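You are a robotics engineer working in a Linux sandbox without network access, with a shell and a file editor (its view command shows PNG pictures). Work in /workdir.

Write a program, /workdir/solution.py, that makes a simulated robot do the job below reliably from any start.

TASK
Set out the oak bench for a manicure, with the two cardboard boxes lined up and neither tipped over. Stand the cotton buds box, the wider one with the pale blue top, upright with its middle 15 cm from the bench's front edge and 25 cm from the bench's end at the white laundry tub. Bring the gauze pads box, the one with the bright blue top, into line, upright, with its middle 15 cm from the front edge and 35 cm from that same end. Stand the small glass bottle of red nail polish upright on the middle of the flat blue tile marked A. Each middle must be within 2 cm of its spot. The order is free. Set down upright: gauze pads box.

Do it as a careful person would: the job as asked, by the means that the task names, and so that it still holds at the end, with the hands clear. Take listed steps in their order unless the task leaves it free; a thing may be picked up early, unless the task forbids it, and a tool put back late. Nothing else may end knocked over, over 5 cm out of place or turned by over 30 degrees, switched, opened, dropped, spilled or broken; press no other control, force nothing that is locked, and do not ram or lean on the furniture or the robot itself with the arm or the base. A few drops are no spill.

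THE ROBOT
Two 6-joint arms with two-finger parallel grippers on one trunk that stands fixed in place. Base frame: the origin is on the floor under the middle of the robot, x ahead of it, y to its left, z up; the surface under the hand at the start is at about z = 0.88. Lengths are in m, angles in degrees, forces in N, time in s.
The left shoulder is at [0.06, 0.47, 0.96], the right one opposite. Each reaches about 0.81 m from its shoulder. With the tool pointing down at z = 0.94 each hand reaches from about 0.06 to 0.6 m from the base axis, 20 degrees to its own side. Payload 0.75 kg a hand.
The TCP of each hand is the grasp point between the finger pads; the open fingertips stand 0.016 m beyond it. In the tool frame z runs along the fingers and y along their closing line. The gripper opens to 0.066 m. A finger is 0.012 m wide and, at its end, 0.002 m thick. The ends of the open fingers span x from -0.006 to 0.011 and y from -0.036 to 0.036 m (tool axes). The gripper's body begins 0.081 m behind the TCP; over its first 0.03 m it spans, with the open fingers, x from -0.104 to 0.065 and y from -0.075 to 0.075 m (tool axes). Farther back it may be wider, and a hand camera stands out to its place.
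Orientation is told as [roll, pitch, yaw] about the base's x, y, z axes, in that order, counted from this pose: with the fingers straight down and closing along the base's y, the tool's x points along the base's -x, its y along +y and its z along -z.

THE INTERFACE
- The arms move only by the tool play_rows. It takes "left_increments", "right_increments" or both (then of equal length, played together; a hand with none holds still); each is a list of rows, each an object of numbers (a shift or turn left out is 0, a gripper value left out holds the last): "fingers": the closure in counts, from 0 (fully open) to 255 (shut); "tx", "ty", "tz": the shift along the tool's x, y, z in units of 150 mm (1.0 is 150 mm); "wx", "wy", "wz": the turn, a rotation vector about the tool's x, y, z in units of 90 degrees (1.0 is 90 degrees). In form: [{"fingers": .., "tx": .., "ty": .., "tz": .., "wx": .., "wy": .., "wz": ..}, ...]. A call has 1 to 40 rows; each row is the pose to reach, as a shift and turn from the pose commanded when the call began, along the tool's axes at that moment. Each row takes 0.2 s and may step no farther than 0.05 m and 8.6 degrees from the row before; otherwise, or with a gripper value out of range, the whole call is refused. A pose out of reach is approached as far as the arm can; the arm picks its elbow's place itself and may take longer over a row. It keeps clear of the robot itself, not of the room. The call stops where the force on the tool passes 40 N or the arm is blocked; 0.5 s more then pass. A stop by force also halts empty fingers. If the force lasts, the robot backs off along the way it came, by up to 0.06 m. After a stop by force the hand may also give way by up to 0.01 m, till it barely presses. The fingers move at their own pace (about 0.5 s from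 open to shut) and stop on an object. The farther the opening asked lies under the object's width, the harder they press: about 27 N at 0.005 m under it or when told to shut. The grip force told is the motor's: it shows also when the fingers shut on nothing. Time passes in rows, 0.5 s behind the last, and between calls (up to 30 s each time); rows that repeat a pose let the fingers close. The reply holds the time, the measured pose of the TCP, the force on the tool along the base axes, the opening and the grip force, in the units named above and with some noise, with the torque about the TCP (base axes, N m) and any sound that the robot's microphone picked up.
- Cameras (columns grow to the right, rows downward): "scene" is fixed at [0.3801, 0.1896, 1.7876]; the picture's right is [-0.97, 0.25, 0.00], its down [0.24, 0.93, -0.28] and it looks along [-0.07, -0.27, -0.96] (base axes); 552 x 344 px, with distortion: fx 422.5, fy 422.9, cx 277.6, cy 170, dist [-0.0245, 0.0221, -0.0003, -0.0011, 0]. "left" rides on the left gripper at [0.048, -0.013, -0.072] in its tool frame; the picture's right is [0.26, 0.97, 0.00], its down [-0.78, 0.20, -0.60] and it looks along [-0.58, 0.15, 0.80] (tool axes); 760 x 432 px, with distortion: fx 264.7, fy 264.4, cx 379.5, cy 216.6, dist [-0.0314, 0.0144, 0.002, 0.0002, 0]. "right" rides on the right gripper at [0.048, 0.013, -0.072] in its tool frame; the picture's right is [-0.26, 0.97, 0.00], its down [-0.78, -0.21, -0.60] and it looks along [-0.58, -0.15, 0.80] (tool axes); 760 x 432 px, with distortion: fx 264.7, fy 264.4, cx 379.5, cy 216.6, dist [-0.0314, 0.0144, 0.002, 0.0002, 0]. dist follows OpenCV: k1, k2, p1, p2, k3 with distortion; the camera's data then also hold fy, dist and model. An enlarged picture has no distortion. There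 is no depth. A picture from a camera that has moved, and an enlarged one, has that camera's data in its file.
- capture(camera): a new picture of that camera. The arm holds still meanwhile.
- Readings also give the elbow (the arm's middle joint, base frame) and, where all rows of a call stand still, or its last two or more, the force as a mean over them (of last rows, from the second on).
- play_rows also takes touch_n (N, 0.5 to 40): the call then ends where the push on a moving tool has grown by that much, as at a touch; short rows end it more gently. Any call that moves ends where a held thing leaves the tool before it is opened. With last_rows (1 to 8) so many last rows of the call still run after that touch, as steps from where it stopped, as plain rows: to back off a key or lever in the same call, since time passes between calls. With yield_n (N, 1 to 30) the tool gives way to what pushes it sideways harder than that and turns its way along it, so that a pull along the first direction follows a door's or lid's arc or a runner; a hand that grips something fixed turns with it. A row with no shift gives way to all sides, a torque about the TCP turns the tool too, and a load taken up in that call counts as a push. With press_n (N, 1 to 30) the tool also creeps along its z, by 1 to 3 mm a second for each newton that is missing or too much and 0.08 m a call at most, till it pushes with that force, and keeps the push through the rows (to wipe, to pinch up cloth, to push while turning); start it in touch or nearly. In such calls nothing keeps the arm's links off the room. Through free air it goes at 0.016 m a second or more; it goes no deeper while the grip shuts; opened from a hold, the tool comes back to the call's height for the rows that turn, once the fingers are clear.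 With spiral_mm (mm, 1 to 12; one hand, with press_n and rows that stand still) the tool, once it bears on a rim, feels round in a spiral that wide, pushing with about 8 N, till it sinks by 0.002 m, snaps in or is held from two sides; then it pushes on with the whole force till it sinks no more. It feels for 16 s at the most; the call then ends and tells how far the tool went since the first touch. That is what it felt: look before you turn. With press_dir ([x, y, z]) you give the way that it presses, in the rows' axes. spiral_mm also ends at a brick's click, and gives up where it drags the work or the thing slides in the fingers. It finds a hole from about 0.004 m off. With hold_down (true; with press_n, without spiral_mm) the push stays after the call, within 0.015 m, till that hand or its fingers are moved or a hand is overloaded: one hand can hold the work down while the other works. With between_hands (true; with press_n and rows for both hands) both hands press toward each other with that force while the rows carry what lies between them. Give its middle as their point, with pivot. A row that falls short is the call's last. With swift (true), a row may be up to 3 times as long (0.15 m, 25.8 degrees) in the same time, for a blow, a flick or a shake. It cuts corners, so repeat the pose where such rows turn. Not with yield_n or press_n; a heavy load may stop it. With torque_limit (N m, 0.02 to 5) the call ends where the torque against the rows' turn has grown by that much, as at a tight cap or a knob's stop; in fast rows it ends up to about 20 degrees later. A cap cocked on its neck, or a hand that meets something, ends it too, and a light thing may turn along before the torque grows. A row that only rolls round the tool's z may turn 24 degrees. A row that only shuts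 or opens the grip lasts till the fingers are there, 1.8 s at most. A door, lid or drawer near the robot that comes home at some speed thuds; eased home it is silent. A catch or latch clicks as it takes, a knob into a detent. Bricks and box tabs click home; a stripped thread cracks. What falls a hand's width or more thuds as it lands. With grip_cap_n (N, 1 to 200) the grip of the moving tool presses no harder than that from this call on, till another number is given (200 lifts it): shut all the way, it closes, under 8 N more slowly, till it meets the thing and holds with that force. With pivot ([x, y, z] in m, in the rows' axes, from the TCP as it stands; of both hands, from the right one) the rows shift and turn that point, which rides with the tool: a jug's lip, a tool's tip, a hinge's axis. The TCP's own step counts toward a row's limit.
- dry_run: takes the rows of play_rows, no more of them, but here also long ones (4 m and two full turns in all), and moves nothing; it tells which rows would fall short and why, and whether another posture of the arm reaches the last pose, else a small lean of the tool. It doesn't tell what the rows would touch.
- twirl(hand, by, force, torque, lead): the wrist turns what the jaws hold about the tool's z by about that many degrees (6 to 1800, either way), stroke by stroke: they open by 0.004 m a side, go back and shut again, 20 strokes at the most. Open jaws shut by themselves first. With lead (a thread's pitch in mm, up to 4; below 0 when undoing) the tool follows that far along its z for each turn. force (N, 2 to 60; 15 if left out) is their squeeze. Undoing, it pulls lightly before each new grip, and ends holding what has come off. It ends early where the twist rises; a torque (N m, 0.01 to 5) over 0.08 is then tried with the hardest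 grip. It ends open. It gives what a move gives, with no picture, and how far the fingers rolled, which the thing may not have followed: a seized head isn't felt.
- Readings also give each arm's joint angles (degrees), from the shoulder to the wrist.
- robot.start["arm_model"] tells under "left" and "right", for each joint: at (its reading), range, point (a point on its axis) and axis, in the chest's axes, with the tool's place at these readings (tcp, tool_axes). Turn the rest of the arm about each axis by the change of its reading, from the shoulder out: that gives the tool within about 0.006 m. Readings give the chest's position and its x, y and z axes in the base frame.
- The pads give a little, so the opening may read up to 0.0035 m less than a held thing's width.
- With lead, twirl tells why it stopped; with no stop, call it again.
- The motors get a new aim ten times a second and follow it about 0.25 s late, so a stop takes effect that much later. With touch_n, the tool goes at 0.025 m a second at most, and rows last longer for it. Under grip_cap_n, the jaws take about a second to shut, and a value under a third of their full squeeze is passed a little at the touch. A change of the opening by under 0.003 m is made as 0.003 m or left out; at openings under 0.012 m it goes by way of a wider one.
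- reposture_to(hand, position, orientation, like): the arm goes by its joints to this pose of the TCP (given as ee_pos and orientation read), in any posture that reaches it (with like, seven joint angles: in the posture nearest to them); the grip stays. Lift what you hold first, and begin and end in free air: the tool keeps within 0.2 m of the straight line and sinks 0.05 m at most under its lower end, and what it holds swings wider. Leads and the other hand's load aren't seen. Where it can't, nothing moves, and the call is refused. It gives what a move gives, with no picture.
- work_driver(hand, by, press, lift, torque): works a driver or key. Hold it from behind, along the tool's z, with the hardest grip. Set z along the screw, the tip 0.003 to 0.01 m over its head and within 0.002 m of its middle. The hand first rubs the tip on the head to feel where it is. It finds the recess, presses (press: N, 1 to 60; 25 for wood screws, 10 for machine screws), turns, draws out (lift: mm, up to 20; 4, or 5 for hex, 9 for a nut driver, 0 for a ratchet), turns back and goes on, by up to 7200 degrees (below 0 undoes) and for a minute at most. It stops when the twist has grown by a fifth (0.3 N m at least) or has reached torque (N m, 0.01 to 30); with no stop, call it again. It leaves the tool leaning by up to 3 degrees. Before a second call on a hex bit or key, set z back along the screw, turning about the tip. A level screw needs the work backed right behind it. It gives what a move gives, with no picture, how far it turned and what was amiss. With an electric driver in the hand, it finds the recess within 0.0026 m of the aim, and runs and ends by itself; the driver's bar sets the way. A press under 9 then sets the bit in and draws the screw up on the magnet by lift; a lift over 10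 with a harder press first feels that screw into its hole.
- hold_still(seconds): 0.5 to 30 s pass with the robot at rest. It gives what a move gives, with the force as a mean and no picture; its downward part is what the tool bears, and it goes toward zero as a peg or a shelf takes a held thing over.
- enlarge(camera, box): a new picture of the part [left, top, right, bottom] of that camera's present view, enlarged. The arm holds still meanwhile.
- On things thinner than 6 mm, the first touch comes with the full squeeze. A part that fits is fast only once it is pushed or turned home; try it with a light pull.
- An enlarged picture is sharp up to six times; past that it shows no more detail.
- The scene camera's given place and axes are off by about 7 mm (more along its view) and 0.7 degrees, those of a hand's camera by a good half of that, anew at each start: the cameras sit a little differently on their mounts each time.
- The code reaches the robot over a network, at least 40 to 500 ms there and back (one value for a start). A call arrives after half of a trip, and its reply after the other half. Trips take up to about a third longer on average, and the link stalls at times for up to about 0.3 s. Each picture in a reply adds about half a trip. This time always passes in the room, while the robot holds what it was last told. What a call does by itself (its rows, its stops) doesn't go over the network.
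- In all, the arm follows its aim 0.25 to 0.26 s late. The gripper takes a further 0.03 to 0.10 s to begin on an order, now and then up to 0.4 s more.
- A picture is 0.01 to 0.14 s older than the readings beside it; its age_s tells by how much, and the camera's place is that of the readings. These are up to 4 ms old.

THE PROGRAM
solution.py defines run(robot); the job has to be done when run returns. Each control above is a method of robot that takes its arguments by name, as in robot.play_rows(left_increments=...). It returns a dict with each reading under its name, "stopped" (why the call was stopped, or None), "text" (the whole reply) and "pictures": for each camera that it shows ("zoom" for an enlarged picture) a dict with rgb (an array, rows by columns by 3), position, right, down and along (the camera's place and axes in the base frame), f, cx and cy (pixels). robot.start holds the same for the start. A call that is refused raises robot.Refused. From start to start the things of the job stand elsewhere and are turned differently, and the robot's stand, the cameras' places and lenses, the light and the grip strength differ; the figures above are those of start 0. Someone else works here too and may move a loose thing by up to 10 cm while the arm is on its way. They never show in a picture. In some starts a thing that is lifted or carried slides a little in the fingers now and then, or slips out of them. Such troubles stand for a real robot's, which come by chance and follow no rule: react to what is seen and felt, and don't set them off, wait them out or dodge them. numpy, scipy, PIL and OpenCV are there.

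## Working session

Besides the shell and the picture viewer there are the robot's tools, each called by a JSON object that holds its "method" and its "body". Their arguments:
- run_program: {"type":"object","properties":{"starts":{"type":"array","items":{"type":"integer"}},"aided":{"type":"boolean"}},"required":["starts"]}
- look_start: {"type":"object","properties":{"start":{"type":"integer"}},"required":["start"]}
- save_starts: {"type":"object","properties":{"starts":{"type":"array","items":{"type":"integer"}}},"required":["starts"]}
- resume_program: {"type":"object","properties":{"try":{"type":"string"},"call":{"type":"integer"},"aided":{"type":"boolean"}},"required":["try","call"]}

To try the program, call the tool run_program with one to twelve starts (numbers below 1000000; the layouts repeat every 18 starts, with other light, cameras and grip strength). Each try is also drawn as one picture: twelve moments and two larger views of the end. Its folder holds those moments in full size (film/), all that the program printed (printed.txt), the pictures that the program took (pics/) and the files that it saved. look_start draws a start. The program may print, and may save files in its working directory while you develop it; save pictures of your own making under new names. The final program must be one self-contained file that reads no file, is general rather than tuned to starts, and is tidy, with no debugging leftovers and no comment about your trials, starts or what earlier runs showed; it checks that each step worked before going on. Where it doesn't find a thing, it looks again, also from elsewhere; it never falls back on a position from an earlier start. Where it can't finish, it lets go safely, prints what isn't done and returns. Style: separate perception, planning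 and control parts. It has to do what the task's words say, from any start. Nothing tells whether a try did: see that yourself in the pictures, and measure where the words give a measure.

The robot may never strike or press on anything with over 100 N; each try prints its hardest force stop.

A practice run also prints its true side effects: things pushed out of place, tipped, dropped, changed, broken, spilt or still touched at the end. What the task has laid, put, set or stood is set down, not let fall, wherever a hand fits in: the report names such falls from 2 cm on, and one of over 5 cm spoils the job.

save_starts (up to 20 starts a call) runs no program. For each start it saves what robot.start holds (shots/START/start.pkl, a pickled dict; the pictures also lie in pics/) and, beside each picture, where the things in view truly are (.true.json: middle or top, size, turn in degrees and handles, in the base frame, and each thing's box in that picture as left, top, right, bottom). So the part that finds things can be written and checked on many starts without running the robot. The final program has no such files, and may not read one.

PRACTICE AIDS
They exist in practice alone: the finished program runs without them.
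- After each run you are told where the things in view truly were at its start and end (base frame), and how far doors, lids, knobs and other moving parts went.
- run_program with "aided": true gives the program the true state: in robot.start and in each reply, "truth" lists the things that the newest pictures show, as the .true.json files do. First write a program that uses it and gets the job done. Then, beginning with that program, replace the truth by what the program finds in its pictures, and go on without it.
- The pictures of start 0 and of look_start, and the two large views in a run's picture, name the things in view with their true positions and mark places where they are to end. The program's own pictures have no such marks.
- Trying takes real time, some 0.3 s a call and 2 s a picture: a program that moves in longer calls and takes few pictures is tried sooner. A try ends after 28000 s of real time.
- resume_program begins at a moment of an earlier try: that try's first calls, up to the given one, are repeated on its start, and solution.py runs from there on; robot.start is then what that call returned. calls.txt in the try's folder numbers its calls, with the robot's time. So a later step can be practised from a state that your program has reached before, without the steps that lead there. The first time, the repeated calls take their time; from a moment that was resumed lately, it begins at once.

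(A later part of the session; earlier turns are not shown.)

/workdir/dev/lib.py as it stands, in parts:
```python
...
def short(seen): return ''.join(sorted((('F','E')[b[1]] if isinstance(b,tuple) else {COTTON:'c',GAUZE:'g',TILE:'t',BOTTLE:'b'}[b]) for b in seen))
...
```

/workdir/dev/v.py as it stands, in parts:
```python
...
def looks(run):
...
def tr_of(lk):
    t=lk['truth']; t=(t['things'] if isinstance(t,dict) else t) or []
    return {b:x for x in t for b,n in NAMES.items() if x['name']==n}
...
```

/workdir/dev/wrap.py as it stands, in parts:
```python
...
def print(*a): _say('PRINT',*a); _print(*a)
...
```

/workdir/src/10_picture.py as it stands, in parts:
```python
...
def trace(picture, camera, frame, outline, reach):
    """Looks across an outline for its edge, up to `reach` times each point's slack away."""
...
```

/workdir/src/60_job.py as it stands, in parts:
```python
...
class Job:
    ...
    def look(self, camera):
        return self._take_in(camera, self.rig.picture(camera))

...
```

{"method": "run_program", "body": {"starts": [2,3,4,8,11,16], "aided": true}}

```text
start 2: the program ran to its end; ended at 125 s after 74 calls; force stops 0; side effects: none; picture: runs/009_start2/film.png
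truly, at the start (base frame, m): cotton buds box middle [0.41, -0.022, 0.92], turned -90.0 degrees; oak bench top [0.55, 0.4, 0.88], turned -90.0 degrees; gauze pads box middle [0.352, 0.06, 0.922], turned -90.0 degrees; nail polish bottle middle [0.51, -0.222, 0.915], turned -90.0 degrees; bath letter tile middle [0.528, -0.11, 0.887], turned -36.0 degrees; lid middle [0.51, -0.222, 0.937], turned -90.0 degrees; kettle switch middle [0.683, -0.377, 0.918], turned to 0.0 degrees (shut 0.0, open 14.0); baby bib middle [0.572, 0.073, 0.881], its own corners [[0.48, -0.022, 0.881], [0.647, -0.033, 0.881], [0.66, 0.163, 0.881], [0.493, 0.174, 0.881]], 100% lying open; label printer print button middle [0.732, -0.143, 0.936], slid to -0.0 (shut 0.0, open 0.002); kettle lid middle [0.781, -0.325, 1.095], turned to -0.0 degrees (shut 0.0, open 82.0); kettle middle [0.78, -0.353, 0.994], turned -90.0 degrees; washing sponge middle [0.565, 0.23, 0.897]; label printer power button middle [0.732, -0.077, 0.936], slid to -0.0 (shut 0.0, open 0.002); kettle base middle [0.78, -0.322, 0.891], turned -90.0 degrees; label printer middle [0.738, -0.11, 0.911], turned -90.0 degrees; ultraviolet sanitiser start button middle [0.704, 0.098, 1.073], slid to -0.0 (shut 0.0, open 0.002)
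truly, at the end (base frame, m): cotton buds box middle [0.361, -0.262, 0.92], turned -89.0 degrees; oak bench top [0.55, 0.4, 0.88], turned -90.0 degrees; gauze pads box middle [0.361, -0.156, 0.922], turned -89.0 degrees; nail polish bottle middle [0.528, -0.108, 0.929], turned -81.0 degrees; bath letter tile middle [0.529, -0.109, 0.887], turned -36.0 degrees; lid middle [0.577, 0.62, 1.008], turned -30.0 degrees; baby bottle middle [0.577, 0.62, 0.938], turned -30.0 degrees; teething ring middle [0.565, 0.445, 0.887], turned -90.0 degrees; baby dummy middle [0.595, 0.54, 0.898], turned -60.0 degrees; tablet tin lid middle [0.575, 0.33, 0.919], turned to -0.0 degrees (shut 0.0, open 125.0); tablet tin middle [0.575, 0.33, 0.897], turned -94.0 degrees; lid middle [0.528, -0.108, 0.951], turned -81.0 degrees; washing sponge middle [0.565, 0.23, 0.897]
truly, parts that move: kettle switch turns from 0 (shut) to 14 (open) degrees: 0 at the start, 0 to 0 on the way, 0 at the end; label printer print button slides from 0 (shut) to 2 (open) mm: -0 at the start, -0 to -0 on the way, -0 at the end; kettle lid turns from 0 (shut) to 82 (open) degrees: -0 at the start, -0 to -0 on the way, -0 at the end; label printer power button slides from 0 (shut) to 2 (open) mm: -0 at the start, -0 to -0 on the way, -0 at the end; ultraviolet sanitiser start button slides from 0 (shut) to 2 (open) mm: -0 at the start, -0 to -0 on the way, -0 at the end; tablet tin lid turns from 0 (shut) to 125 (open) degrees: -0 at the start, -0 to -0 on the way, -0 at the end; label tape cover turns from 0 (shut) to 105 (open) degrees: -0 at the start, -0 to -0 on the way, -0 at the end; ultraviolet sanitiser door turns from 0 (shut) to 110 (open) degrees: 0 at the start, 0 to 0 on the way, 0 at the end

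start 3: the program ran to its end; ended at 133 s after 80 calls; force stops 0; side effects: none; picture: runs/009_start3/film.png
truly, at the start (base frame, m): cotton buds box middle [0.394, -0.015, 0.92], turned -90.0 degrees; oak bench top [0.55, 0.4, 0.88], turned -90.0 degrees; gauze pads box middle [0.374, 0.112, 0.922], turned -90.0 degrees; nail polish bottle middle [0.497, -0.2, 0.915], turned -90.0 degrees; bath letter tile middle [0.568, -0.163, 0.887], turned 18.0 degrees; lid middle [0.497, -0.2, 0.937], turned -90.0 degrees; baby bib middle [0.572, 0.073, 0.881], its own corners [[0.48, -0.022, 0.881], [0.647, -0.033, 0.881], [0.66, 0.163, 0.881], [0.493, 0.174, 0.881]], 100% lying open; washing sponge middle [0.565, 0.23, 0.897]; kettle switch middle [0.683, -0.377, 0.918], turned to 0.0 degrees (shut 0.0, open 14.0); label printer print button middle [0.732, -0.143, 0.936], slid to -0.0 (shut 0.0, open 0.002); ultraviolet sanitiser start button middle [0.704, 0.098, 1.073], slid to -0.0 (shut 0.0, open 0.002); label printer power button middle [0.732, -0.077, 0.936], slid to -0.0 (shut 0.0, open 0.002); tablet tin lid middle [0.575, 0.33, 0.919], turned to -0.0 degrees (shut 0.0, open 125.0); ultraviolet sanitiser door middle [0.699, 0.158, 0.97], turned to 0.0 degrees (shut 0.0, open 110.0); tablet tin middle [0.575, 0.33, 0.897], turned -94.0 degrees; label printer middle [0.738, -0.11, 0.911], turned -90.0 degrees
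truly, at the end (base frame, m): cotton buds box middle [0.361, -0.263, 0.92], turned -90.0 degrees; oak bench top [0.55, 0.4, 0.88], turned -90.0 degrees; gauze pads box middle [0.367, -0.157, 0.922], turned -91.0 degrees; nail polish bottle middle [0.57, -0.162, 0.929], turned -91.0 degrees; bath letter tile middle [0.568, -0.163, 0.887], turned 18.0 degrees; bottle teat middle [0.52, 0.53, 0.898], turned -90.0 degrees; lid middle [0.577, 0.62, 1.008], turned -30.0 degrees; baby bottle middle [0.577, 0.62, 0.938], turned -30.0 degrees; teething ring middle [0.565, 0.445, 0.887], turned -90.0 degrees; baby dummy middle [0.595, 0.54, 0.898], turned -60.0 degrees; tablet tin lid middle [0.575, 0.33, 0.919], turned to -0.0 degrees (shut 0.0, open 125.0); baby bottle middle [0.565, 0.7, 0.938], turned -50.0 degrees; tablet tin middle [0.575, 0.33, 0.897], turned -94.0 degrees; lid middle [0.57, -0.162, 0.951], turned -91.0 degrees; washing sponge middle [0.565, 0.23, 0.897]
truly, parts that move: kettle switch turns from 0 (shut) to 14 (open) degrees: 0 at the start, 0 to 0 on the way, 0 at the end; label printer print button slides from 0 (shut) to 2 (open) mm: -0 at the start, -0 to -0 on the way, -0 at the end; ultraviolet sanitiser start button slides from 0 (shut) to 2 (open) mm: -0 at the start, -0 to -0 on the way, -0 at the end; label printer power button slides from 0 (shut) to 2 (open) mm: -0 at the start, -0 to -0 on the way, -0 at the end; tablet tin lid turns from 0 (shut) to 125 (open) degrees: -0 at the start, -0 to -0 on the way, -0 at the end; ultraviolet sanitiser door turns from 0 (shut) to 110 (open) degrees: 0 at the start, 0 to 0 on the way, 0 at the end; label tape cover turns from 0 (shut) to 105 (open) degrees: -0 at the start, -0 to -0 on the way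, -0 at the end; kettle lid turns from 0 (shut) to 82 (open) degrees: -0 at the start, -0 to -0 on the way, -0 at the end
Trying again: the cotton buds box does not show in front of the hand.

start 4: the program ran to its end; ended at 122 s after 77 calls; force stops 0; side effects: none; picture: runs/009_start4/film.png
truly, at the start (base frame, m): cotton buds box middle [0.41, 0.045, 0.92], turned -90.0 degrees; gauze pads box middle [0.39, 0.184, 0.922], turned -90.0 degrees; nail polish bottle middle [0.529, -0.15, 0.915], turned -90.0 degrees; bath letter tile middle [0.607, -0.041, 0.887], turned 160.0 degrees; lid middle [0.529, -0.15, 0.937], turned -90.0 degrees; baby bib middle [0.572, 0.123, 0.881], its own corners [[0.48, 0.028, 0.881], [0.647, 0.017, 0.881], [0.66, 0.213, 0.881], [0.493, 0.224, 0.881]], 100% lying open; kettle switch middle [0.683, -0.327, 0.918], turned to 0.0 degrees (shut 0.0, open 14.0); washing sponge middle [0.565, 0.28, 0.897]; label printer print button middle [0.732, -0.093, 0.936], slid to -0.0 (shut 0.0, open 0.002); kettle lid middle [0.781, -0.275, 1.095], turned to -0.0 degrees (shut 0.0, open 82.0); ultraviolet sanitiser start button middle [0.704, 0.148, 1.073], slid to -0.0 (shut 0.0, open 0.002); tablet tin lid middle [0.575, 0.38, 0.919], turned to -0.0 degrees (shut 0.0, open 125.0)
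truly, at the end (base frame, m): cotton buds box middle [0.359, -0.215, 0.92], turned -90.0 degrees; gauze pads box middle [0.358, -0.113, 0.922], turned -90.0 degrees; nail polish bottle middle [0.608, -0.037, 0.929], turned -116.0 degrees; bath letter tile middle [0.607, -0.041, 0.887], turned 160.0 degrees; washing sponge middle [0.565, 0.28, 0.897]
truly, parts that move: kettle switch turns from 0 (shut) to 14 (open) degrees: 0 at the start, 0 to 0 on the way, 0 at the end; label printer print button slides from 0 (shut) to 2 (open) mm: -0 at the start, -0 to -0 on the way, -0 at the end; kettle lid turns from 0 (shut) to 82 (open) degrees: -0 at the start, -0 to -0 on the way, -0 at the end; ultraviolet sanitiser start button slides from 0 (shut) to 2 (open) mm: -0 at the start, -0 to -0 on the way, -0 at the end; tablet tin lid turns from 0 (shut) to 125 (open) degrees: -0 at the start, -0 to -0 on the way, -0 at the end; label printer power button slides from 0 (shut) to 2 (open) mm: -0 at the start, -0 to -0 on the way, -0 at the end; label tape cover turns from 0 (shut) to 105 (open) degrees: -0 at the start, -0 to -0 on the way, -0 at the end; ultraviolet sanitiser door turns from 0 (shut) to 110 (open) degrees: 0 at the start, 0 to 0 on the way, 0 at the end
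Trying again: the cotton buds box is no longer where it was.

start 8: the program ran to its end; ended at 217 s after 130 calls; force stops 0; side effects: bath letter tile was pushed out of place; picture: runs/009_start8/film.png
truly, at the start (base frame, m): cotton buds box middle [0.394, 0.146, 0.92], turned -90.0 degrees; oak bench top [0.55, 0.55, 0.88], turned -90.0 degrees; gauze pads box middle [0.351, 0.287, 0.922], turned -90.0 degrees; nail polish bottle middle [0.51, -0.05, 0.915], turned -90.0 degrees; bath letter tile middle [0.584, 0.069, 0.887], turned -74.0 degrees; lid middle [0.51, -0.05, 0.937], turned -90.0 degrees; baby bib middle [0.572, 0.223, 0.881], its own corners [[0.48, 0.128, 0.881], [0.647, 0.117, 0.881], [0.66, 0.313, 0.881], [0.493, 0.324, 0.881]], 100% lying open; washing sponge middle [0.565, 0.38, 0.897]; ultraviolet sanitiser start button middle [0.704, 0.248, 1.073], slid to -0.0 (shut 0.0, open 0.002); tablet tin lid middle [0.575, 0.48, 0.919], turned to -0.0 degrees (shut 0.0, open 125.0); ultraviolet sanitiser door middle [0.699, 0.308, 0.97], turned to 0.0 degrees (shut 0.0, open 110.0); tablet tin middle [0.575, 0.48, 0.897], turned -94.0 degrees; kettle switch middle [0.683, -0.227, 0.918], turned to 0.0 degrees (shut 0.0, open 14.0); label printer power button middle [0.732, 0.073, 0.936], slid to -0.0 (shut 0.0, open 0.002); label printer print button middle [0.732, 0.007, 0.936], slid to -0.0 (shut 0.0, open 0.002)
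truly, at the end (base frame, m): cotton buds box middle [0.364, -0.117, 0.92], turned -90.0 degrees; oak bench top [0.55, 0.55, 0.88], turned -90.0 degrees; gauze pads box middle [0.363, -0.015, 0.922], turned -90.0 degrees; nail polish bottle middle [0.625, 0.09, 0.929], turned -81.0 degrees; bath letter tile middle [0.625, 0.088, 0.887], turned -31.0 degrees; tablet tin lid middle [0.575, 0.48, 0.919], turned to -0.0 degrees (shut 0.0, open 125.0); tablet tin middle [0.575, 0.48, 0.897], turned -94.0 degrees; bottle teat middle [0.52, 0.68, 0.898], turned -90.0 degrees; teething ring middle [0.565, 0.595, 0.887], turned -90.0 degrees; washing sponge middle [0.565, 0.38, 0.897]; lid middle [0.577, 0.77, 1.008], turned -30.0 degrees; baby dummy middle [0.595, 0.69, 0.898], turned -60.0 degrees; baby bottle middle [0.577, 0.77, 0.938], turned -30.0 degrees
truly, parts that move: ultraviolet sanitiser start button slides from 0 (shut) to 2 (open) mm: -0 at the start, -0 to -0 on the way, -0 at the end; tablet tin lid turns from 0 (shut) to 125 (open) degrees: -0 at the start, -0 to -0 on the way, -0 at the end; ultraviolet sanitiser door turns from 0 (shut) to 110 (open) degrees: 0 at the start, 0 to 0 on the way, 0 at the end; kettle switch turns from 0 (shut) to 14 (open) degrees: 0 at the start, 0 to 0 on the way, 0 at the end; label printer power button slides from 0 (shut) to 2 (open) mm: -0 at the start, -0 to -0 on the way, -0 at the end; label printer print button slides from 0 (shut) to 2 (open) mm: -0 at the start, -0 to -0 on the way, -0 at the end; label tape cover turns from 0 (shut) to 105 (open) degrees: -0 at the start, -0 to -0 on the way, -0 at the end; kettle lid turns from 0 (shut) to 82 (open) degrees: -0 at the start, -0 to -0 on the way, -0 at the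 end
Trying again: the left arm stopped short (out of reach).

start 11: the program ran to its end; ended at 273 s after 146 calls; force stops 0; side effects: none; picture: runs/009_start11/film.png
truly, at the start (base frame, m): cotton buds box middle [0.448, 0.115, 0.92], turned -90.0 degrees; gauze pads box middle [0.439, 0.238, 0.922], turned -90.0 degrees; nail polish bottle middle [0.55, -0.1, 0.915], turned -90.0 degrees; bath letter tile middle [0.625, 0.024, 0.887], turned -52.0 degrees; lid middle [0.55, -0.1, 0.937], turned -90.0 degrees; baby bib middle [0.622, 0.173, 0.881], its own corners [[0.53, 0.078, 0.881], [0.697, 0.067, 0.881], [0.711, 0.263, 0.881], [0.543, 0.274, 0.881]], 100% lying open; washing sponge middle [0.615, 0.33, 0.897]; tablet tin lid middle [0.625, 0.43, 0.919], turned to -0.0 degrees (shut 0.0, open 125.0); tablet tin middle [0.625, 0.43, 0.897], turned -94.0 degrees; ultraviolet sanitiser start button middle [0.754, 0.198, 1.073], slid to -0.0 (shut 0.0, open 0.002)
truly, at the end (base frame, m): cotton buds box middle [0.409, -0.166, 0.92], turned -90.0 degrees; gauze pads box middle [0.408, -0.059, 0.922], turned -90.0 degrees; nail polish bottle middle [0.627, 0.026, 0.929], turned -73.0 degrees; bath letter tile middle [0.625, 0.024, 0.887], turned -52.0 degrees; washing sponge middle [0.615, 0.33, 0.897]
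truly, parts that move: tablet tin lid turns from 0 (shut) to 125 (open) degrees: -0 at the start, -0 to -0 on the way, -0 at the end; ultraviolet sanitiser start button slides from 0 (shut) to 2 (open) mm: -0 at the start, -0 to -0 on the way, -0 at the end; kettle switch turns from 0 (shut) to 14 (open) degrees: 0 at the start, 0 to 0 on the way, 0 at the end; label printer print button slides from 0 (shut) to 2 (open) mm: -0 at the start, -0 to -0 on the way, -0 at the end; label printer power button slides from 0 (shut) to 2 (open) mm: -0 at the start, -0 to -0 on the way, -0 at the end; kettle lid turns from 0 (shut) to 82 (open) degrees: -0 at the start, -0 to -0 on the way, -0 at the end; label tape cover turns from 0 (shut) to 105 (open) degrees: -0 at the start, -0 to -0 on the way, -0 at the end; ultraviolet sanitiser door turns from 0 (shut) to 110 (open) degrees: 0 at the start, 0 to 0 on the way, 0 at the end

start 16: the program ran to its end; ended at 137 s after 90 calls; force stops 0; side effects: none; picture: runs/009_start16/film.png
truly, at the start (base frame, m): cotton buds box middle [0.454, 0.177, 0.92], turned -90.0 degrees; oak bench top [0.6, 0.6, 0.88], turned -90.0 degrees; gauze pads box middle [0.433, 0.316, 0.922], turned -90.0 degrees; nail polish bottle middle [0.548, 0.0, 0.915], turned -90.0 degrees; bath letter tile middle [0.639, 0.123, 0.887], turned 158.0 degrees; washing sponge middle [0.615, 0.43, 0.897]; lid middle [0.548, 0.0, 0.937], turned -90.0 degrees; baby bib middle [0.622, 0.273, 0.881], its own corners [[0.53, 0.178, 0.881], [0.697, 0.167, 0.881], [0.71, 0.363, 0.881], [0.543, 0.374, 0.881]], 100% lying open; tablet tin lid middle [0.625, 0.53, 0.919], turned to -0.0 degrees (shut 0.0, open 125.0); tablet tin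 middle [0.625, 0.53, 0.897], turned -94.0 degrees; ultraviolet sanitiser start button middle [0.754, 0.298, 1.073], slid to -0.0 (shut 0.0, open 0.002); ultraviolet sanitiser door middle [0.749, 0.358, 0.97], turned to 0.0 degrees (shut 0.0, open 110.0); teething ring middle [0.615, 0.645, 0.887], turned -90.0 degrees; ultraviolet sanitiser middle [0.845, 0.36, 0.987], turned -90.0 degrees; label printer power button middle [0.782, 0.123, 0.936], slid to -0.0 (shut 0.0, open 0.002); kettle switch middle [0.733, -0.177, 0.918], turned to 0.0 degrees (shut 0.0, open 14.0)
truly, at the end (base frame, m): cotton buds box middle [0.411, -0.062, 0.92], turned -89.0 degrees; oak bench top [0.6, 0.6, 0.88], turned -90.0 degrees; gauze pads box middle [0.414, 0.035, 0.922], turned -91.0 degrees; nail polish bottle middle [0.64, 0.128, 0.929], turned -78.0 degrees; bath letter tile middle [0.639, 0.123, 0.887], turned 157.0 degrees; tablet tin lid middle [0.625, 0.53, 0.919], turned to -0.0 degrees (shut 0.0, open 125.0); washing sponge middle [0.615, 0.43, 0.897]; tablet tin middle [0.625, 0.53, 0.897], turned -94.0 degrees; teething ring middle [0.615, 0.645, 0.887], turned -90.0 degrees; bottle teat middle [0.57, 0.73, 0.898], turned -90.0 degrees
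truly, parts that move: tablet tin lid turns from 0 (shut) to 125 (open) degrees: -0 at the start, -0 to -0 on the way, -0 at the end; ultraviolet sanitiser start button slides from 0 (shut) to 2 (open) mm: -0 at the start, -0 to -0 on the way, -0 at the end; ultraviolet sanitiser door turns from 0 (shut) to 110 (open) degrees: 0 at the start, 0 to 0 on the way, 0 at the end; label printer power button slides from 0 (shut) to 2 (open) mm: -0 at the start, -0 to -0 on the way, -0 at the end; kettle switch turns from 0 (shut) to 14 (open) degrees: 0 at the start, 0 to 0 on the way, 0 at the end; label printer print button slides from 0 (shut) to 2 (open) mm: -0 at the start, -0 to -0 on the way, -0 at the end; label tape cover turns from 0 (shut) to 105 (open) degrees: -0 at the start, -0 to -0 on the way, -0 at the end; kettle lid turns from 0 (shut) to 82 (open) degrees: -0 at the start, -0 to -0 on the way, -0 at the end
```

```bash
cd /workdir; cat > dev/tr.py <<'E'
# python tr.py RUN [from to] : trace with the truth beside each look
from v import *
import re
run=sys.argv[1]; LK=looks(run); lines=open(f'/workdir/runs/{run}/trace.txt').read().split('\n')
a,b=(int(sys.argv[2]),int(sys.argv[3])) if len(sys.argv)>3 else (0,999); full=len(sys.argv)>4; cur=0; lastT={}
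for l in lines:
    m=re.match(r'  look(\d+)',l)
    if m:
        cur=int(m.group(1)); T=tr_of(LK[cur]); ch=''
        for t,x in T.items():
            v=(x['centre'],x['yaw'])
            if lastT.get(t)!=v: ch+=f" {short([t])}={v[0]},{v[1]:.0f}".replace(', ',','); lastT[t]=v
        l=re.sub(r' B\(.*?\)','',l).replace(', ',',').replace('0.','.')+(' TRUE'+ch.replace('0.','.') if ch else '')
    elif l.startswith('     err') or l.startswith('  #'):
        if not full and not('stop' in l or 'reach' in l or '{' in l): continue
        l=l.replace(', ',',')
    if a<=cur<=b: print(l[:330])
E
cd dev; python tr.py 009_start8 3 22
```

```text
  look3 scene EFcgt cost20 e[-3.1,-4.0,12.1][-.7,.4,-.1] c(.395,.144,91) g(.350,.284,90) b(.512,-.053,12) t(.587,.067,15) TRUE c=[.394,.146,.92],-90 g=[.351,.287,.922],-90 b=[.51,-.05,.915],-90 t=[.584,.069,.887],-74
  look4 scene bcgt cost12 e[-3.3,-5.4,16.4][-.6,.5,-.2] c(.393,.143,90) g(.349,.285,90) b(.512,-.054,11) t(.585,.066,16)
PLAN nail polish bottle left lean50 grip[0.0, 0.0, 59.0] [ 0.512 -0.054 -0.859]->[ 0.585  0.066 -0.656] cost2.0 True
PICK
  look5 left Ebt cost6 e[1.5,-1.9,-2.6][.9,-.5,-.2] c(.393,.144,90) g(.349,.286,90) b(.511,-.053,23) t(.586,.067,17)
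  look6 left Ebt cost7 e[1.7,-1.8,-2.1][.9,-.5,-.4] c(.394,.144,90) g(.350,.286,90) b(.512,-.053,22) t(.587,.068,17)
  look7 left Eb cost1 e[1.4,-1.3,-.6][1.2,-.5,-.4] c(.394,.144,90) g(.350,.286,90) b(.512,-.054,21) t(.587,.067,17)
CARRY
  look8 left E cost0 e[1.4,-1.3,-.6][1.1,-.4,-.4] c(.394,.144,90) g(.350,.286,90) t(.587,.067,17) TRUE b=[.509,-.05,.939],-90
  look9 scene EF cost7 e[-6.6,-6.2,17.8][-.6,.4,-.2] c(.394,.144,90) g(.350,.286,90) t(.587,.067,17)
  look10 left Et cost1 e[2.4,-1.0,-1.4][.9,-.2,-.3] c(.394,.144,90) g(.349,.286,90) t(.587,.067,17) TRUE b=[.552,.028,.916],-84
  look11 scene EFc cost11 e[-6.7,-5.4,18.0][-.6,.4,-.1] c(.394,.146,95) g(.349,.286,90) t(.587,.067,17)
  look12 left E cost0 e[2.3,-1.1,-1.3][.8,-.2,-.3] c(.394,.146,95) g(.349,.286,90) t(.587,.067,17) TRUE b=[.587,.066,.917],-80 t=[.621,.09,.887],-37
  look13 scene EFc cost12 e[-6.5,-4.7,18.7][-.7,.4,-.1] c(.395,.144,91) g(.349,.285,90) t(.587,.067,17)
SET_DOWN
LET_GO
  #27 play l n2 t42.9 p[0.5881,0.0674,0.9696] o[-1.4,-51.9,-36.0] F[8.3,-5.4,1.9] w0.066 g0.1  {'left hand out of reach,approached as far as the arm can': "row 1 (row 1: the arm can't take that pose from this posture; short by 0.0 m and 3.0 degrees)"}
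PRINT Trying again: the left arm stopped short (out of reach).
LET_GO
SURVEY_BENCH
  look14 scene EFcg cost16 e[-6.2,-4.0,19.7][-.8,.4,-.1] c(.394,.144,91) g(.349,.286,90) b(.587,.067,-38) TRUE b=[.59,.063,.915],-79 t=[.625,.089,.887],-32
  look15 scene cgt cost9 e[-5.1,-4.5,19.4][-.7,.5,-.1] c(.393,.143,91) g(.348,.286,90) b(.587,.067,-38) t(.626,.088,56)
  look16 right EF cost2 e[.8,1.1,1.6][-.4,-3.3,1.3] c(.393,.144,90) g(.348,.286,90) t(.626,.088,56)
  look17 right Ec cost6 e[-2.3,2.8,3.5][.9,-1.8,1.0] c(.393,.143,90) g(.349,.286,90) t(.627,.088,56)
  look18 right EFbct cost15 e[-1.3,3.8,3.6][-.3,-3.1,1.3] c(.394,.144,90) g(.349,.286,90) b(.595,.064,-4) t(.627,.088,57)
PLAN nail polish bottle left lean50 grip[0.0, 0.0, 59.0] [ 0.595  0.064 -0.649]->[ 0.627  0.088 -0.593] cost1.8 True
PICK
  look19 left Ebt cost8 e[1.5,.7,-1.7][.7,-.4,-.6] c(.394,.143,90) g(.350,.286,90) b(.594,.061,-20) t(.627,.088,57)
  look20 left Ebt cost6 e[1.1,.6,-2.0][.9,-.4,-.7] c(.394,.143,90) g(.350,.286,90) b(.594,.060,-20) t(.628,.088,57)
  look21 left bt cost3 e[.6,.7,-1.4][.4,-.8,-1.5] c(.394,.143,90) g(.350,.286,90) b(.594,.060,-19) t(.628,.088,57)
CARRY
  look22 left Et cost1 e[.6,.7,-1.3][.8,-.5,-1.6] c(.394,.143,90) g(.350,.286,90) t(.628,.088,57) TRUE b=[.588,.063,.94],-85 t=[.625,.088,.887],-31
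```

View /workdir/runs/009_start8/film.png

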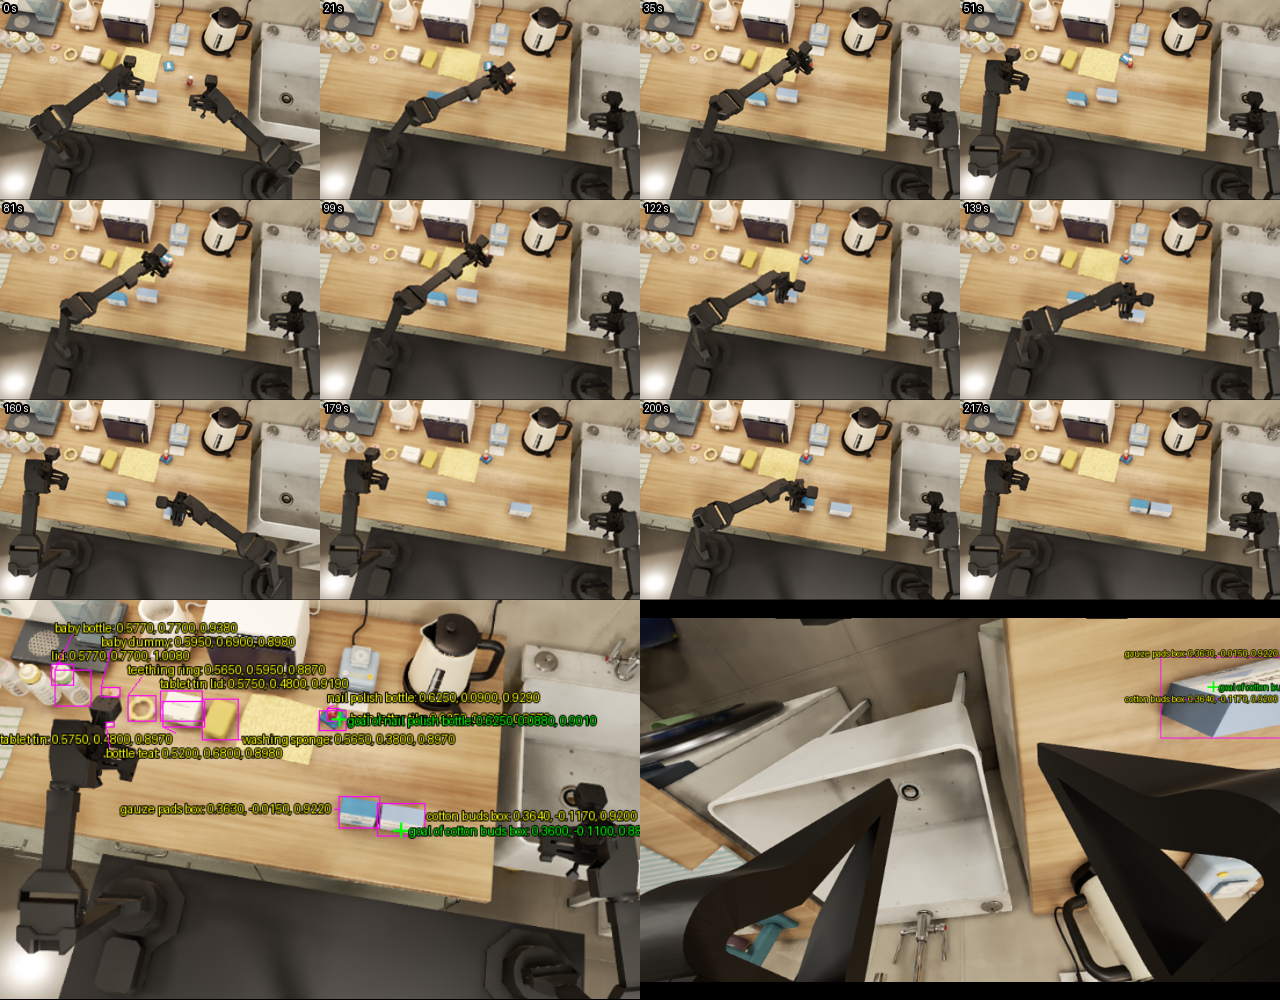

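```bash
cd /workdir/dev; python tr.py 009_start8 7 13 full | cut -c1-250; python v.py 009_start8 7 8 10 12 >/dev/null; grep -n "" ../runs/009_start8/calls.txt | sed -n 12,22p | cut -c1-200
```

```text
  look7 left Eb cost1 e[1.4,-1.3,-.6][1.2,-.5,-.4] c(.394,.144,90) g(.350,.286,90) b(.512,-.054,21) t(.587,.067,17)
  #13 play l n2 t25.5 p[0.5122,-0.0512,0.9402] o[-1.6,-50.0,-47.4] F[-9.8,10.7,-0.2] w0.017 g8.7  
CARRY
  #14 play l n7 t27.6 p[0.5105,-0.0521,0.9631] o[-1.9,-49.5,-47.1] F[1.2,-0.9,-9.2] w0.017 g8.3  
     err [-0.0,0.5,-7.1] [0.2,0.5,0.1]
  look8 left E cost0 e[1.4,-1.3,-.6][1.1,-.4,-.4] c(.394,.144,90) g(.350,.286,90) t(.587,.067,17) TRUE b=[.509,-.05,.939],-90
  look9 scene EF cost7 e[-6.6,-6.2,17.8][-.6,.4,-.2] c(.394,.144,90) g(.350,.286,90) t(.587,.067,17)
  #17 play l n10 t31.0 p[0.5483,0.0308,0.9701] o[-1.3,-49.9,-40.4] F[-10.1,9.4,-0.3] w0.0174 g9.9  
     err [-0.4,-0.2,-0.0] [0.1,-0.1,-0.1]
  look10 left Et cost1 e[2.4,-1.0,-1.4][.9,-.2,-.3] c(.394,.144,90) g(.349,.286,90) t(.587,.067,17) TRUE b=[.552,.028,.916],-84
  look11 scene EFc cost11 e[-6.7,-5.4,18.0][-.6,.4,-.1] c(.394,.146,95) g(.349,.286,90) t(.587,.067,17)
  #20 play l n7 t34.0 p[0.5839,0.0681,0.9702] o[-1.2,-49.7,-36.3] F[-6.2,4.7,1.0] w0.0174 g9.3  
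     err [-0.7,0.1,-0.8] [0.0,0.1,-0.1]
  look12 left E cost0 e[2.3,-1.1,-1.3][.8,-.2,-.3] c(.394,.146,95) g(.349,.286,90) t(.587,.067,17) TRUE b=[.587,.066,.917],-80 t=[.621,.09,.887],-37
  look13 scene EFc cost12 e[-6.5,-4.7,18.7][-.7,.4,-.1] c(.395,.144,91) g(.349,.285,90) t(.587,.067,17)
SET_DOWN
  #23 play l n5 t36.4 p[0.5855,0.068,0.9695] o[-1.4,-50.3,-35.8] F[2.8,-2.4,8.5] w0.0174 g9.5  
     err [0.7,0.1,5.7] [-0.5,-0.2,0.3]
  #24 play l n2 t37.5 p[0.586,0.0681,0.9694] o[-1.1,-50.5,-36.0] F[1.6,-2.7,7.9] w0.0174 g9.2  
     err [1.2,0.2,5.6] [-0.5,-0.5,0.3]
  #25 play l n2 t38.5 p[0.586,0.0682,0.9693] o[-1.5,-50.5,-35.7] F[-5.8,3.9,4.2] w0.0174 g9.4  
     err [1.2,0.3,5.5] [-0.7,-0.4,0.3]
  #26 play l n8 t40.9 p[0.5878,0.0674,0.9692] o[-1.1,-51.8,-36.1] F[4.5,-2.4,11.6] w0.0174 g9.3  
     err [3.0,-0.5,17.4] [-1.3,-1.6,0.2]
LET_GO
  #27 play l n2 t42.9 p[0.5881,0.0674,0.9696] o[-1.4,-51.9,-36.0] F[8.3,-5.4,1.9] w0.066 g0.1  {'left hand out of reach,approached as far as the arm can': "row 1 (row 1: the arm can't take that pose from this posture; short by 0.0 m and 3.0 degrees)"
PRINT Trying again: the left arm stopped short (out of reach).
LET_GO
  #28 repo l n0 t43.8 p[0.5878,0.0678,0.9645] o[-1.3,-51.4,-36.0] F[2.0,-1.7,4.8] w0.066 g0.0  
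  #29 play l n10 t46.5 p[0.5327,0.1107,1.0383] o[-1.8,-52.1,-35.7] F[14.4,-11.0,-0.9] w0.066 g0.0  
     err [0.6,-0.1,-0.3] [-0.3,-0.0,-0.0]
SURVEY_BENCH
  #30 play l n19 t51.0 p[0.2993,0.5004,1.1218] o[-0.1,-0.4,0.0] F[0.6,-1.2,-7.7] w0.066 g0.0  
     err [-0.7,0.4,1.8] [-0.1,-0.4,-0.0]
12:12 20.8 s capture
13:13 25.5 s play_rows
14:14 27.6 s play_rows
15:15 27.8 s capture
16:16 28.1 s capture
17:17 31.0 s play_rows
18:18 31.2 s capture
19:19 31.7 s capture
20:20 34.0 s play_rows
21:21 34.2 s capture
22:22 34.6 s capture
```

View /workdir/dev/t.png

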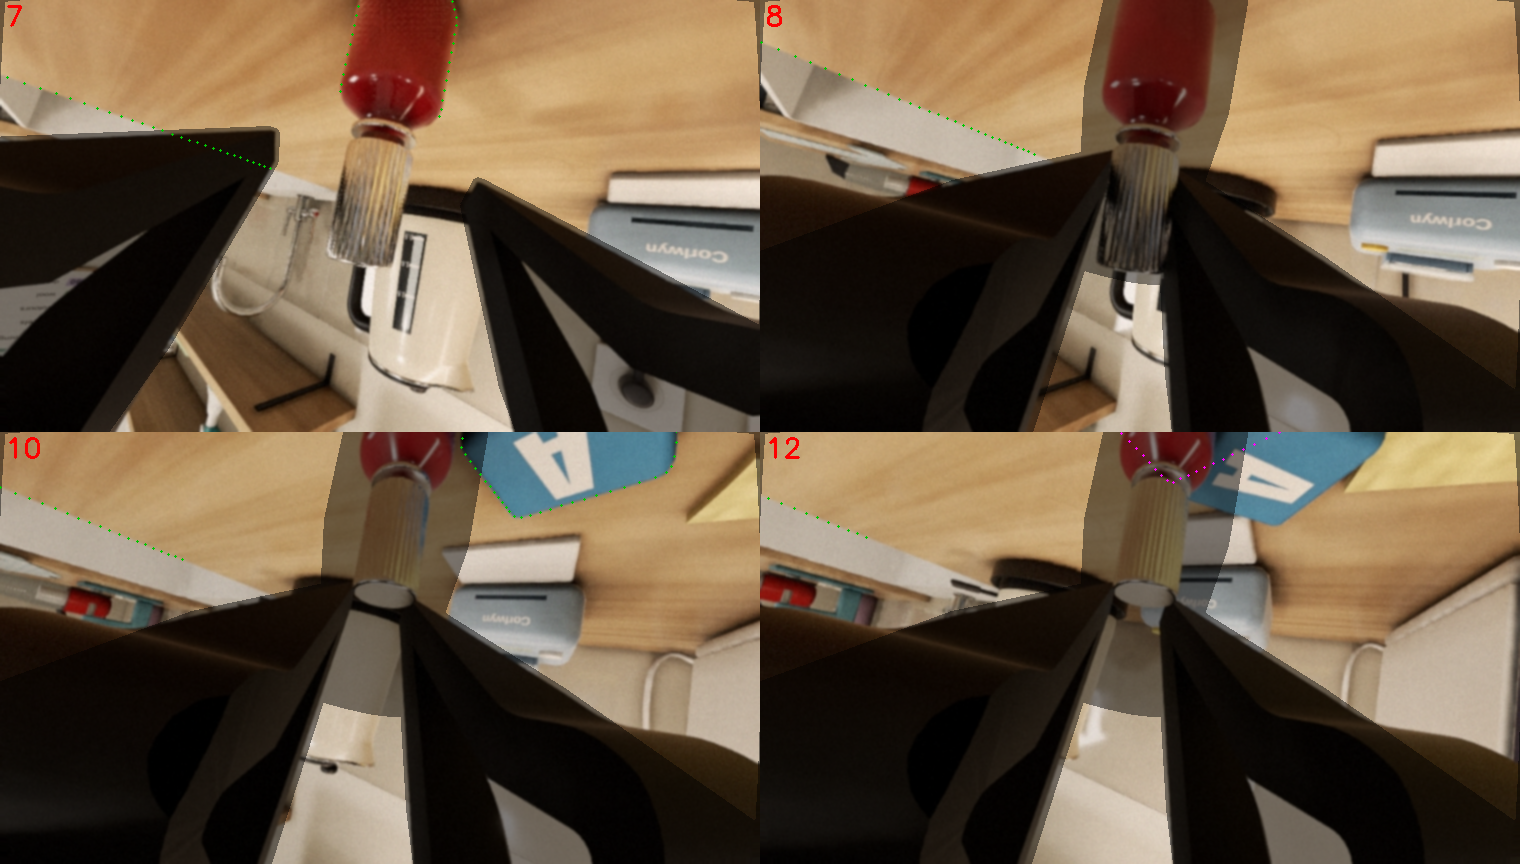

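```bash
cd /workdir/dev
python tr.py 009_start3 9 14 | cut -c1-250; echo; python tr.py 009_start4 10 16| cut -c1-250; echo; python tr.py 009_start11 | grep -v look | cut -c1-250 | grep -v "^[A-Z_]*$"
```

```text
  look9 right t cost0 e[1.2,-3.7,-1.7][-1.6,-.1,2.1] c(.394,-.015,90) g(.373,.112,90) t(.569,-.165,18) TRUE b=[.568,-.162,.942],-90
  look10 scene EFcg cost10 e[-3.3,.3,15.2][-.6,-.2,.2] c(.394,-.015,90) g(.374,.112,90) t(.569,-.165,18)
SET_DOWN
LET_GO
SURVEY_BENCH
  look11 scene EFcgt cost11 e[-3.8,.8,15.6][-.6,-.3,.2] c(.394,-.015,90) g(.374,.112,90) b(.569,-.165,31) t(.571,-.166,18) TRUE b=[.57,-.162,.929],-91
  look12 scene Fbcgt cost19 e[-3.4,.5,14.8][-.6,-.2,.1] c(.395,-.016,90) g(.374,.112,90) b(.573,-.165,33) t(.571,-.165,18)
PLAN cotton buds box right lean21 grip[0.0, 0.0, 58.0] [ 0.395 -0.016  1.574]->[ 0.358 -0.268  1.571] cost1.1 True
PICK
  look13 right Fcg cost4 e[3.3,-2.6,-3.0][-2.1,.2,2.4] c(.394,-.016,90) g(.374,.112,90) b(.572,-.165,33) t(.570,-.165,18)
  look14 right g cost1 e[2.6,-2.9,-3.8][-2.2,-.1,2.5] g(.374,.112,90) b(.572,-.165,33) t(.570,-.165,18) TRUE c=[.304,-.028,.92],-103
PRINT Trying again: the cotton buds box does not show in front of the hand.
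LET_GO
SURVEY_BENCH

  look10 scene Fcgt cost7 e[2.5,1.6,17.3][.0,-.4,-.1] c(.411,.045,90) g(.393,.187,89) t(.609,-.042,69)
  look11 right  cost0 e[-1.8,.3,.4][-.5,-1.2,.1] c(.411,.045,90) g(.393,.187,89) t(.609,-.042,69) TRUE b=[.606,-.039,.945],-116
  look12 scene EFcg cost5 e[2.8,1.7,17.4][-.0,-.4,-.1] c(.411,.045,90) g(.392,.187,89) t(.609,-.042,69)
SET_DOWN
LET_GO
SURVEY_BENCH
  look13 scene EFcgt cost7 e[2.6,1.8,17.3][-.0,-.4,-.1] c(.411,.045,90) g(.393,.187,89) b(.609,-.042,38) t(.609,-.042,68) TRUE b=[.608,-.037,.929],-116
  look14 scene Fbcgt cost6 e[2.5,2.1,17.3][-.0,-.4,-.1] c(.411,.046,90) g(.392,.187,89) b(.603,-.035,38) t(.609,-.042,69)
PLAN cotton buds box right lean35 grip[0.0, 0.0, 58.0] [0.411 0.046 1.565]->[ 0.357 -0.214  1.563] cost2.2 True
PICK
  look15 right Fcg cost2 e[-.5,2.4,-.4][-.6,-1.2,.2] c(.383,.023,87) g(.392,.187,89) b(.602,-.036,38) t(.609,-.042,69) TRUE c=[.377,.016,.92],-92
PRINT Trying again: the cotton buds box is no longer where it was.
LET_GO
SURVEY_BENCH
  look16 scene EFbcgt cost11 e[1.9,1.2,17.2][-.0,-.4,-.1] c(.364,.004,86) g(.393,.186,89) b(.607,-.039,38) t(.609,-.043,69) TRUE c=[.363,.004,.92],-93
PLAN cotton buds box right lean21 grip[0.0, 0.0, 58.0] [0.364 0.004 1.501]->[ 0.357 -0.214  1.563] cost0.7 True
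PICK

PLAN nail polish bottle right lean35 grip[0.0, 0.0, 59.0] [ 0.553 -0.101  0.642]->[ 0.495 -0.08   0.73 ] cost7.3 False
PLAN nail polish bottle left lean55 grip[0.0, 0.0, 59.0] [ 0.494 -0.077 -0.9  ]->[ 0.63   0.021 -0.668] cost4.1 True
PLAN cotton buds box left lean21 grip[0.0, 0.0, 58.0] [ 0.45   0.113 -1.581]->[ 0.355  0.    -1.582] cost4.2 False
PLAN cotton buds box right lean21 grip[0.0, 0.0, 58.0] [0.354 0.002 1.551]->[ 0.408 -0.165  1.559] cost0.6 True
PLAN gauze pads box left lean42 grip[0.0, 0.0, 63.0] [ 0.443  0.237 -1.576]->[ 0.409 -0.06  -1.583] cost2.6 True
PLAN None
cpu 14.764108030000001
```

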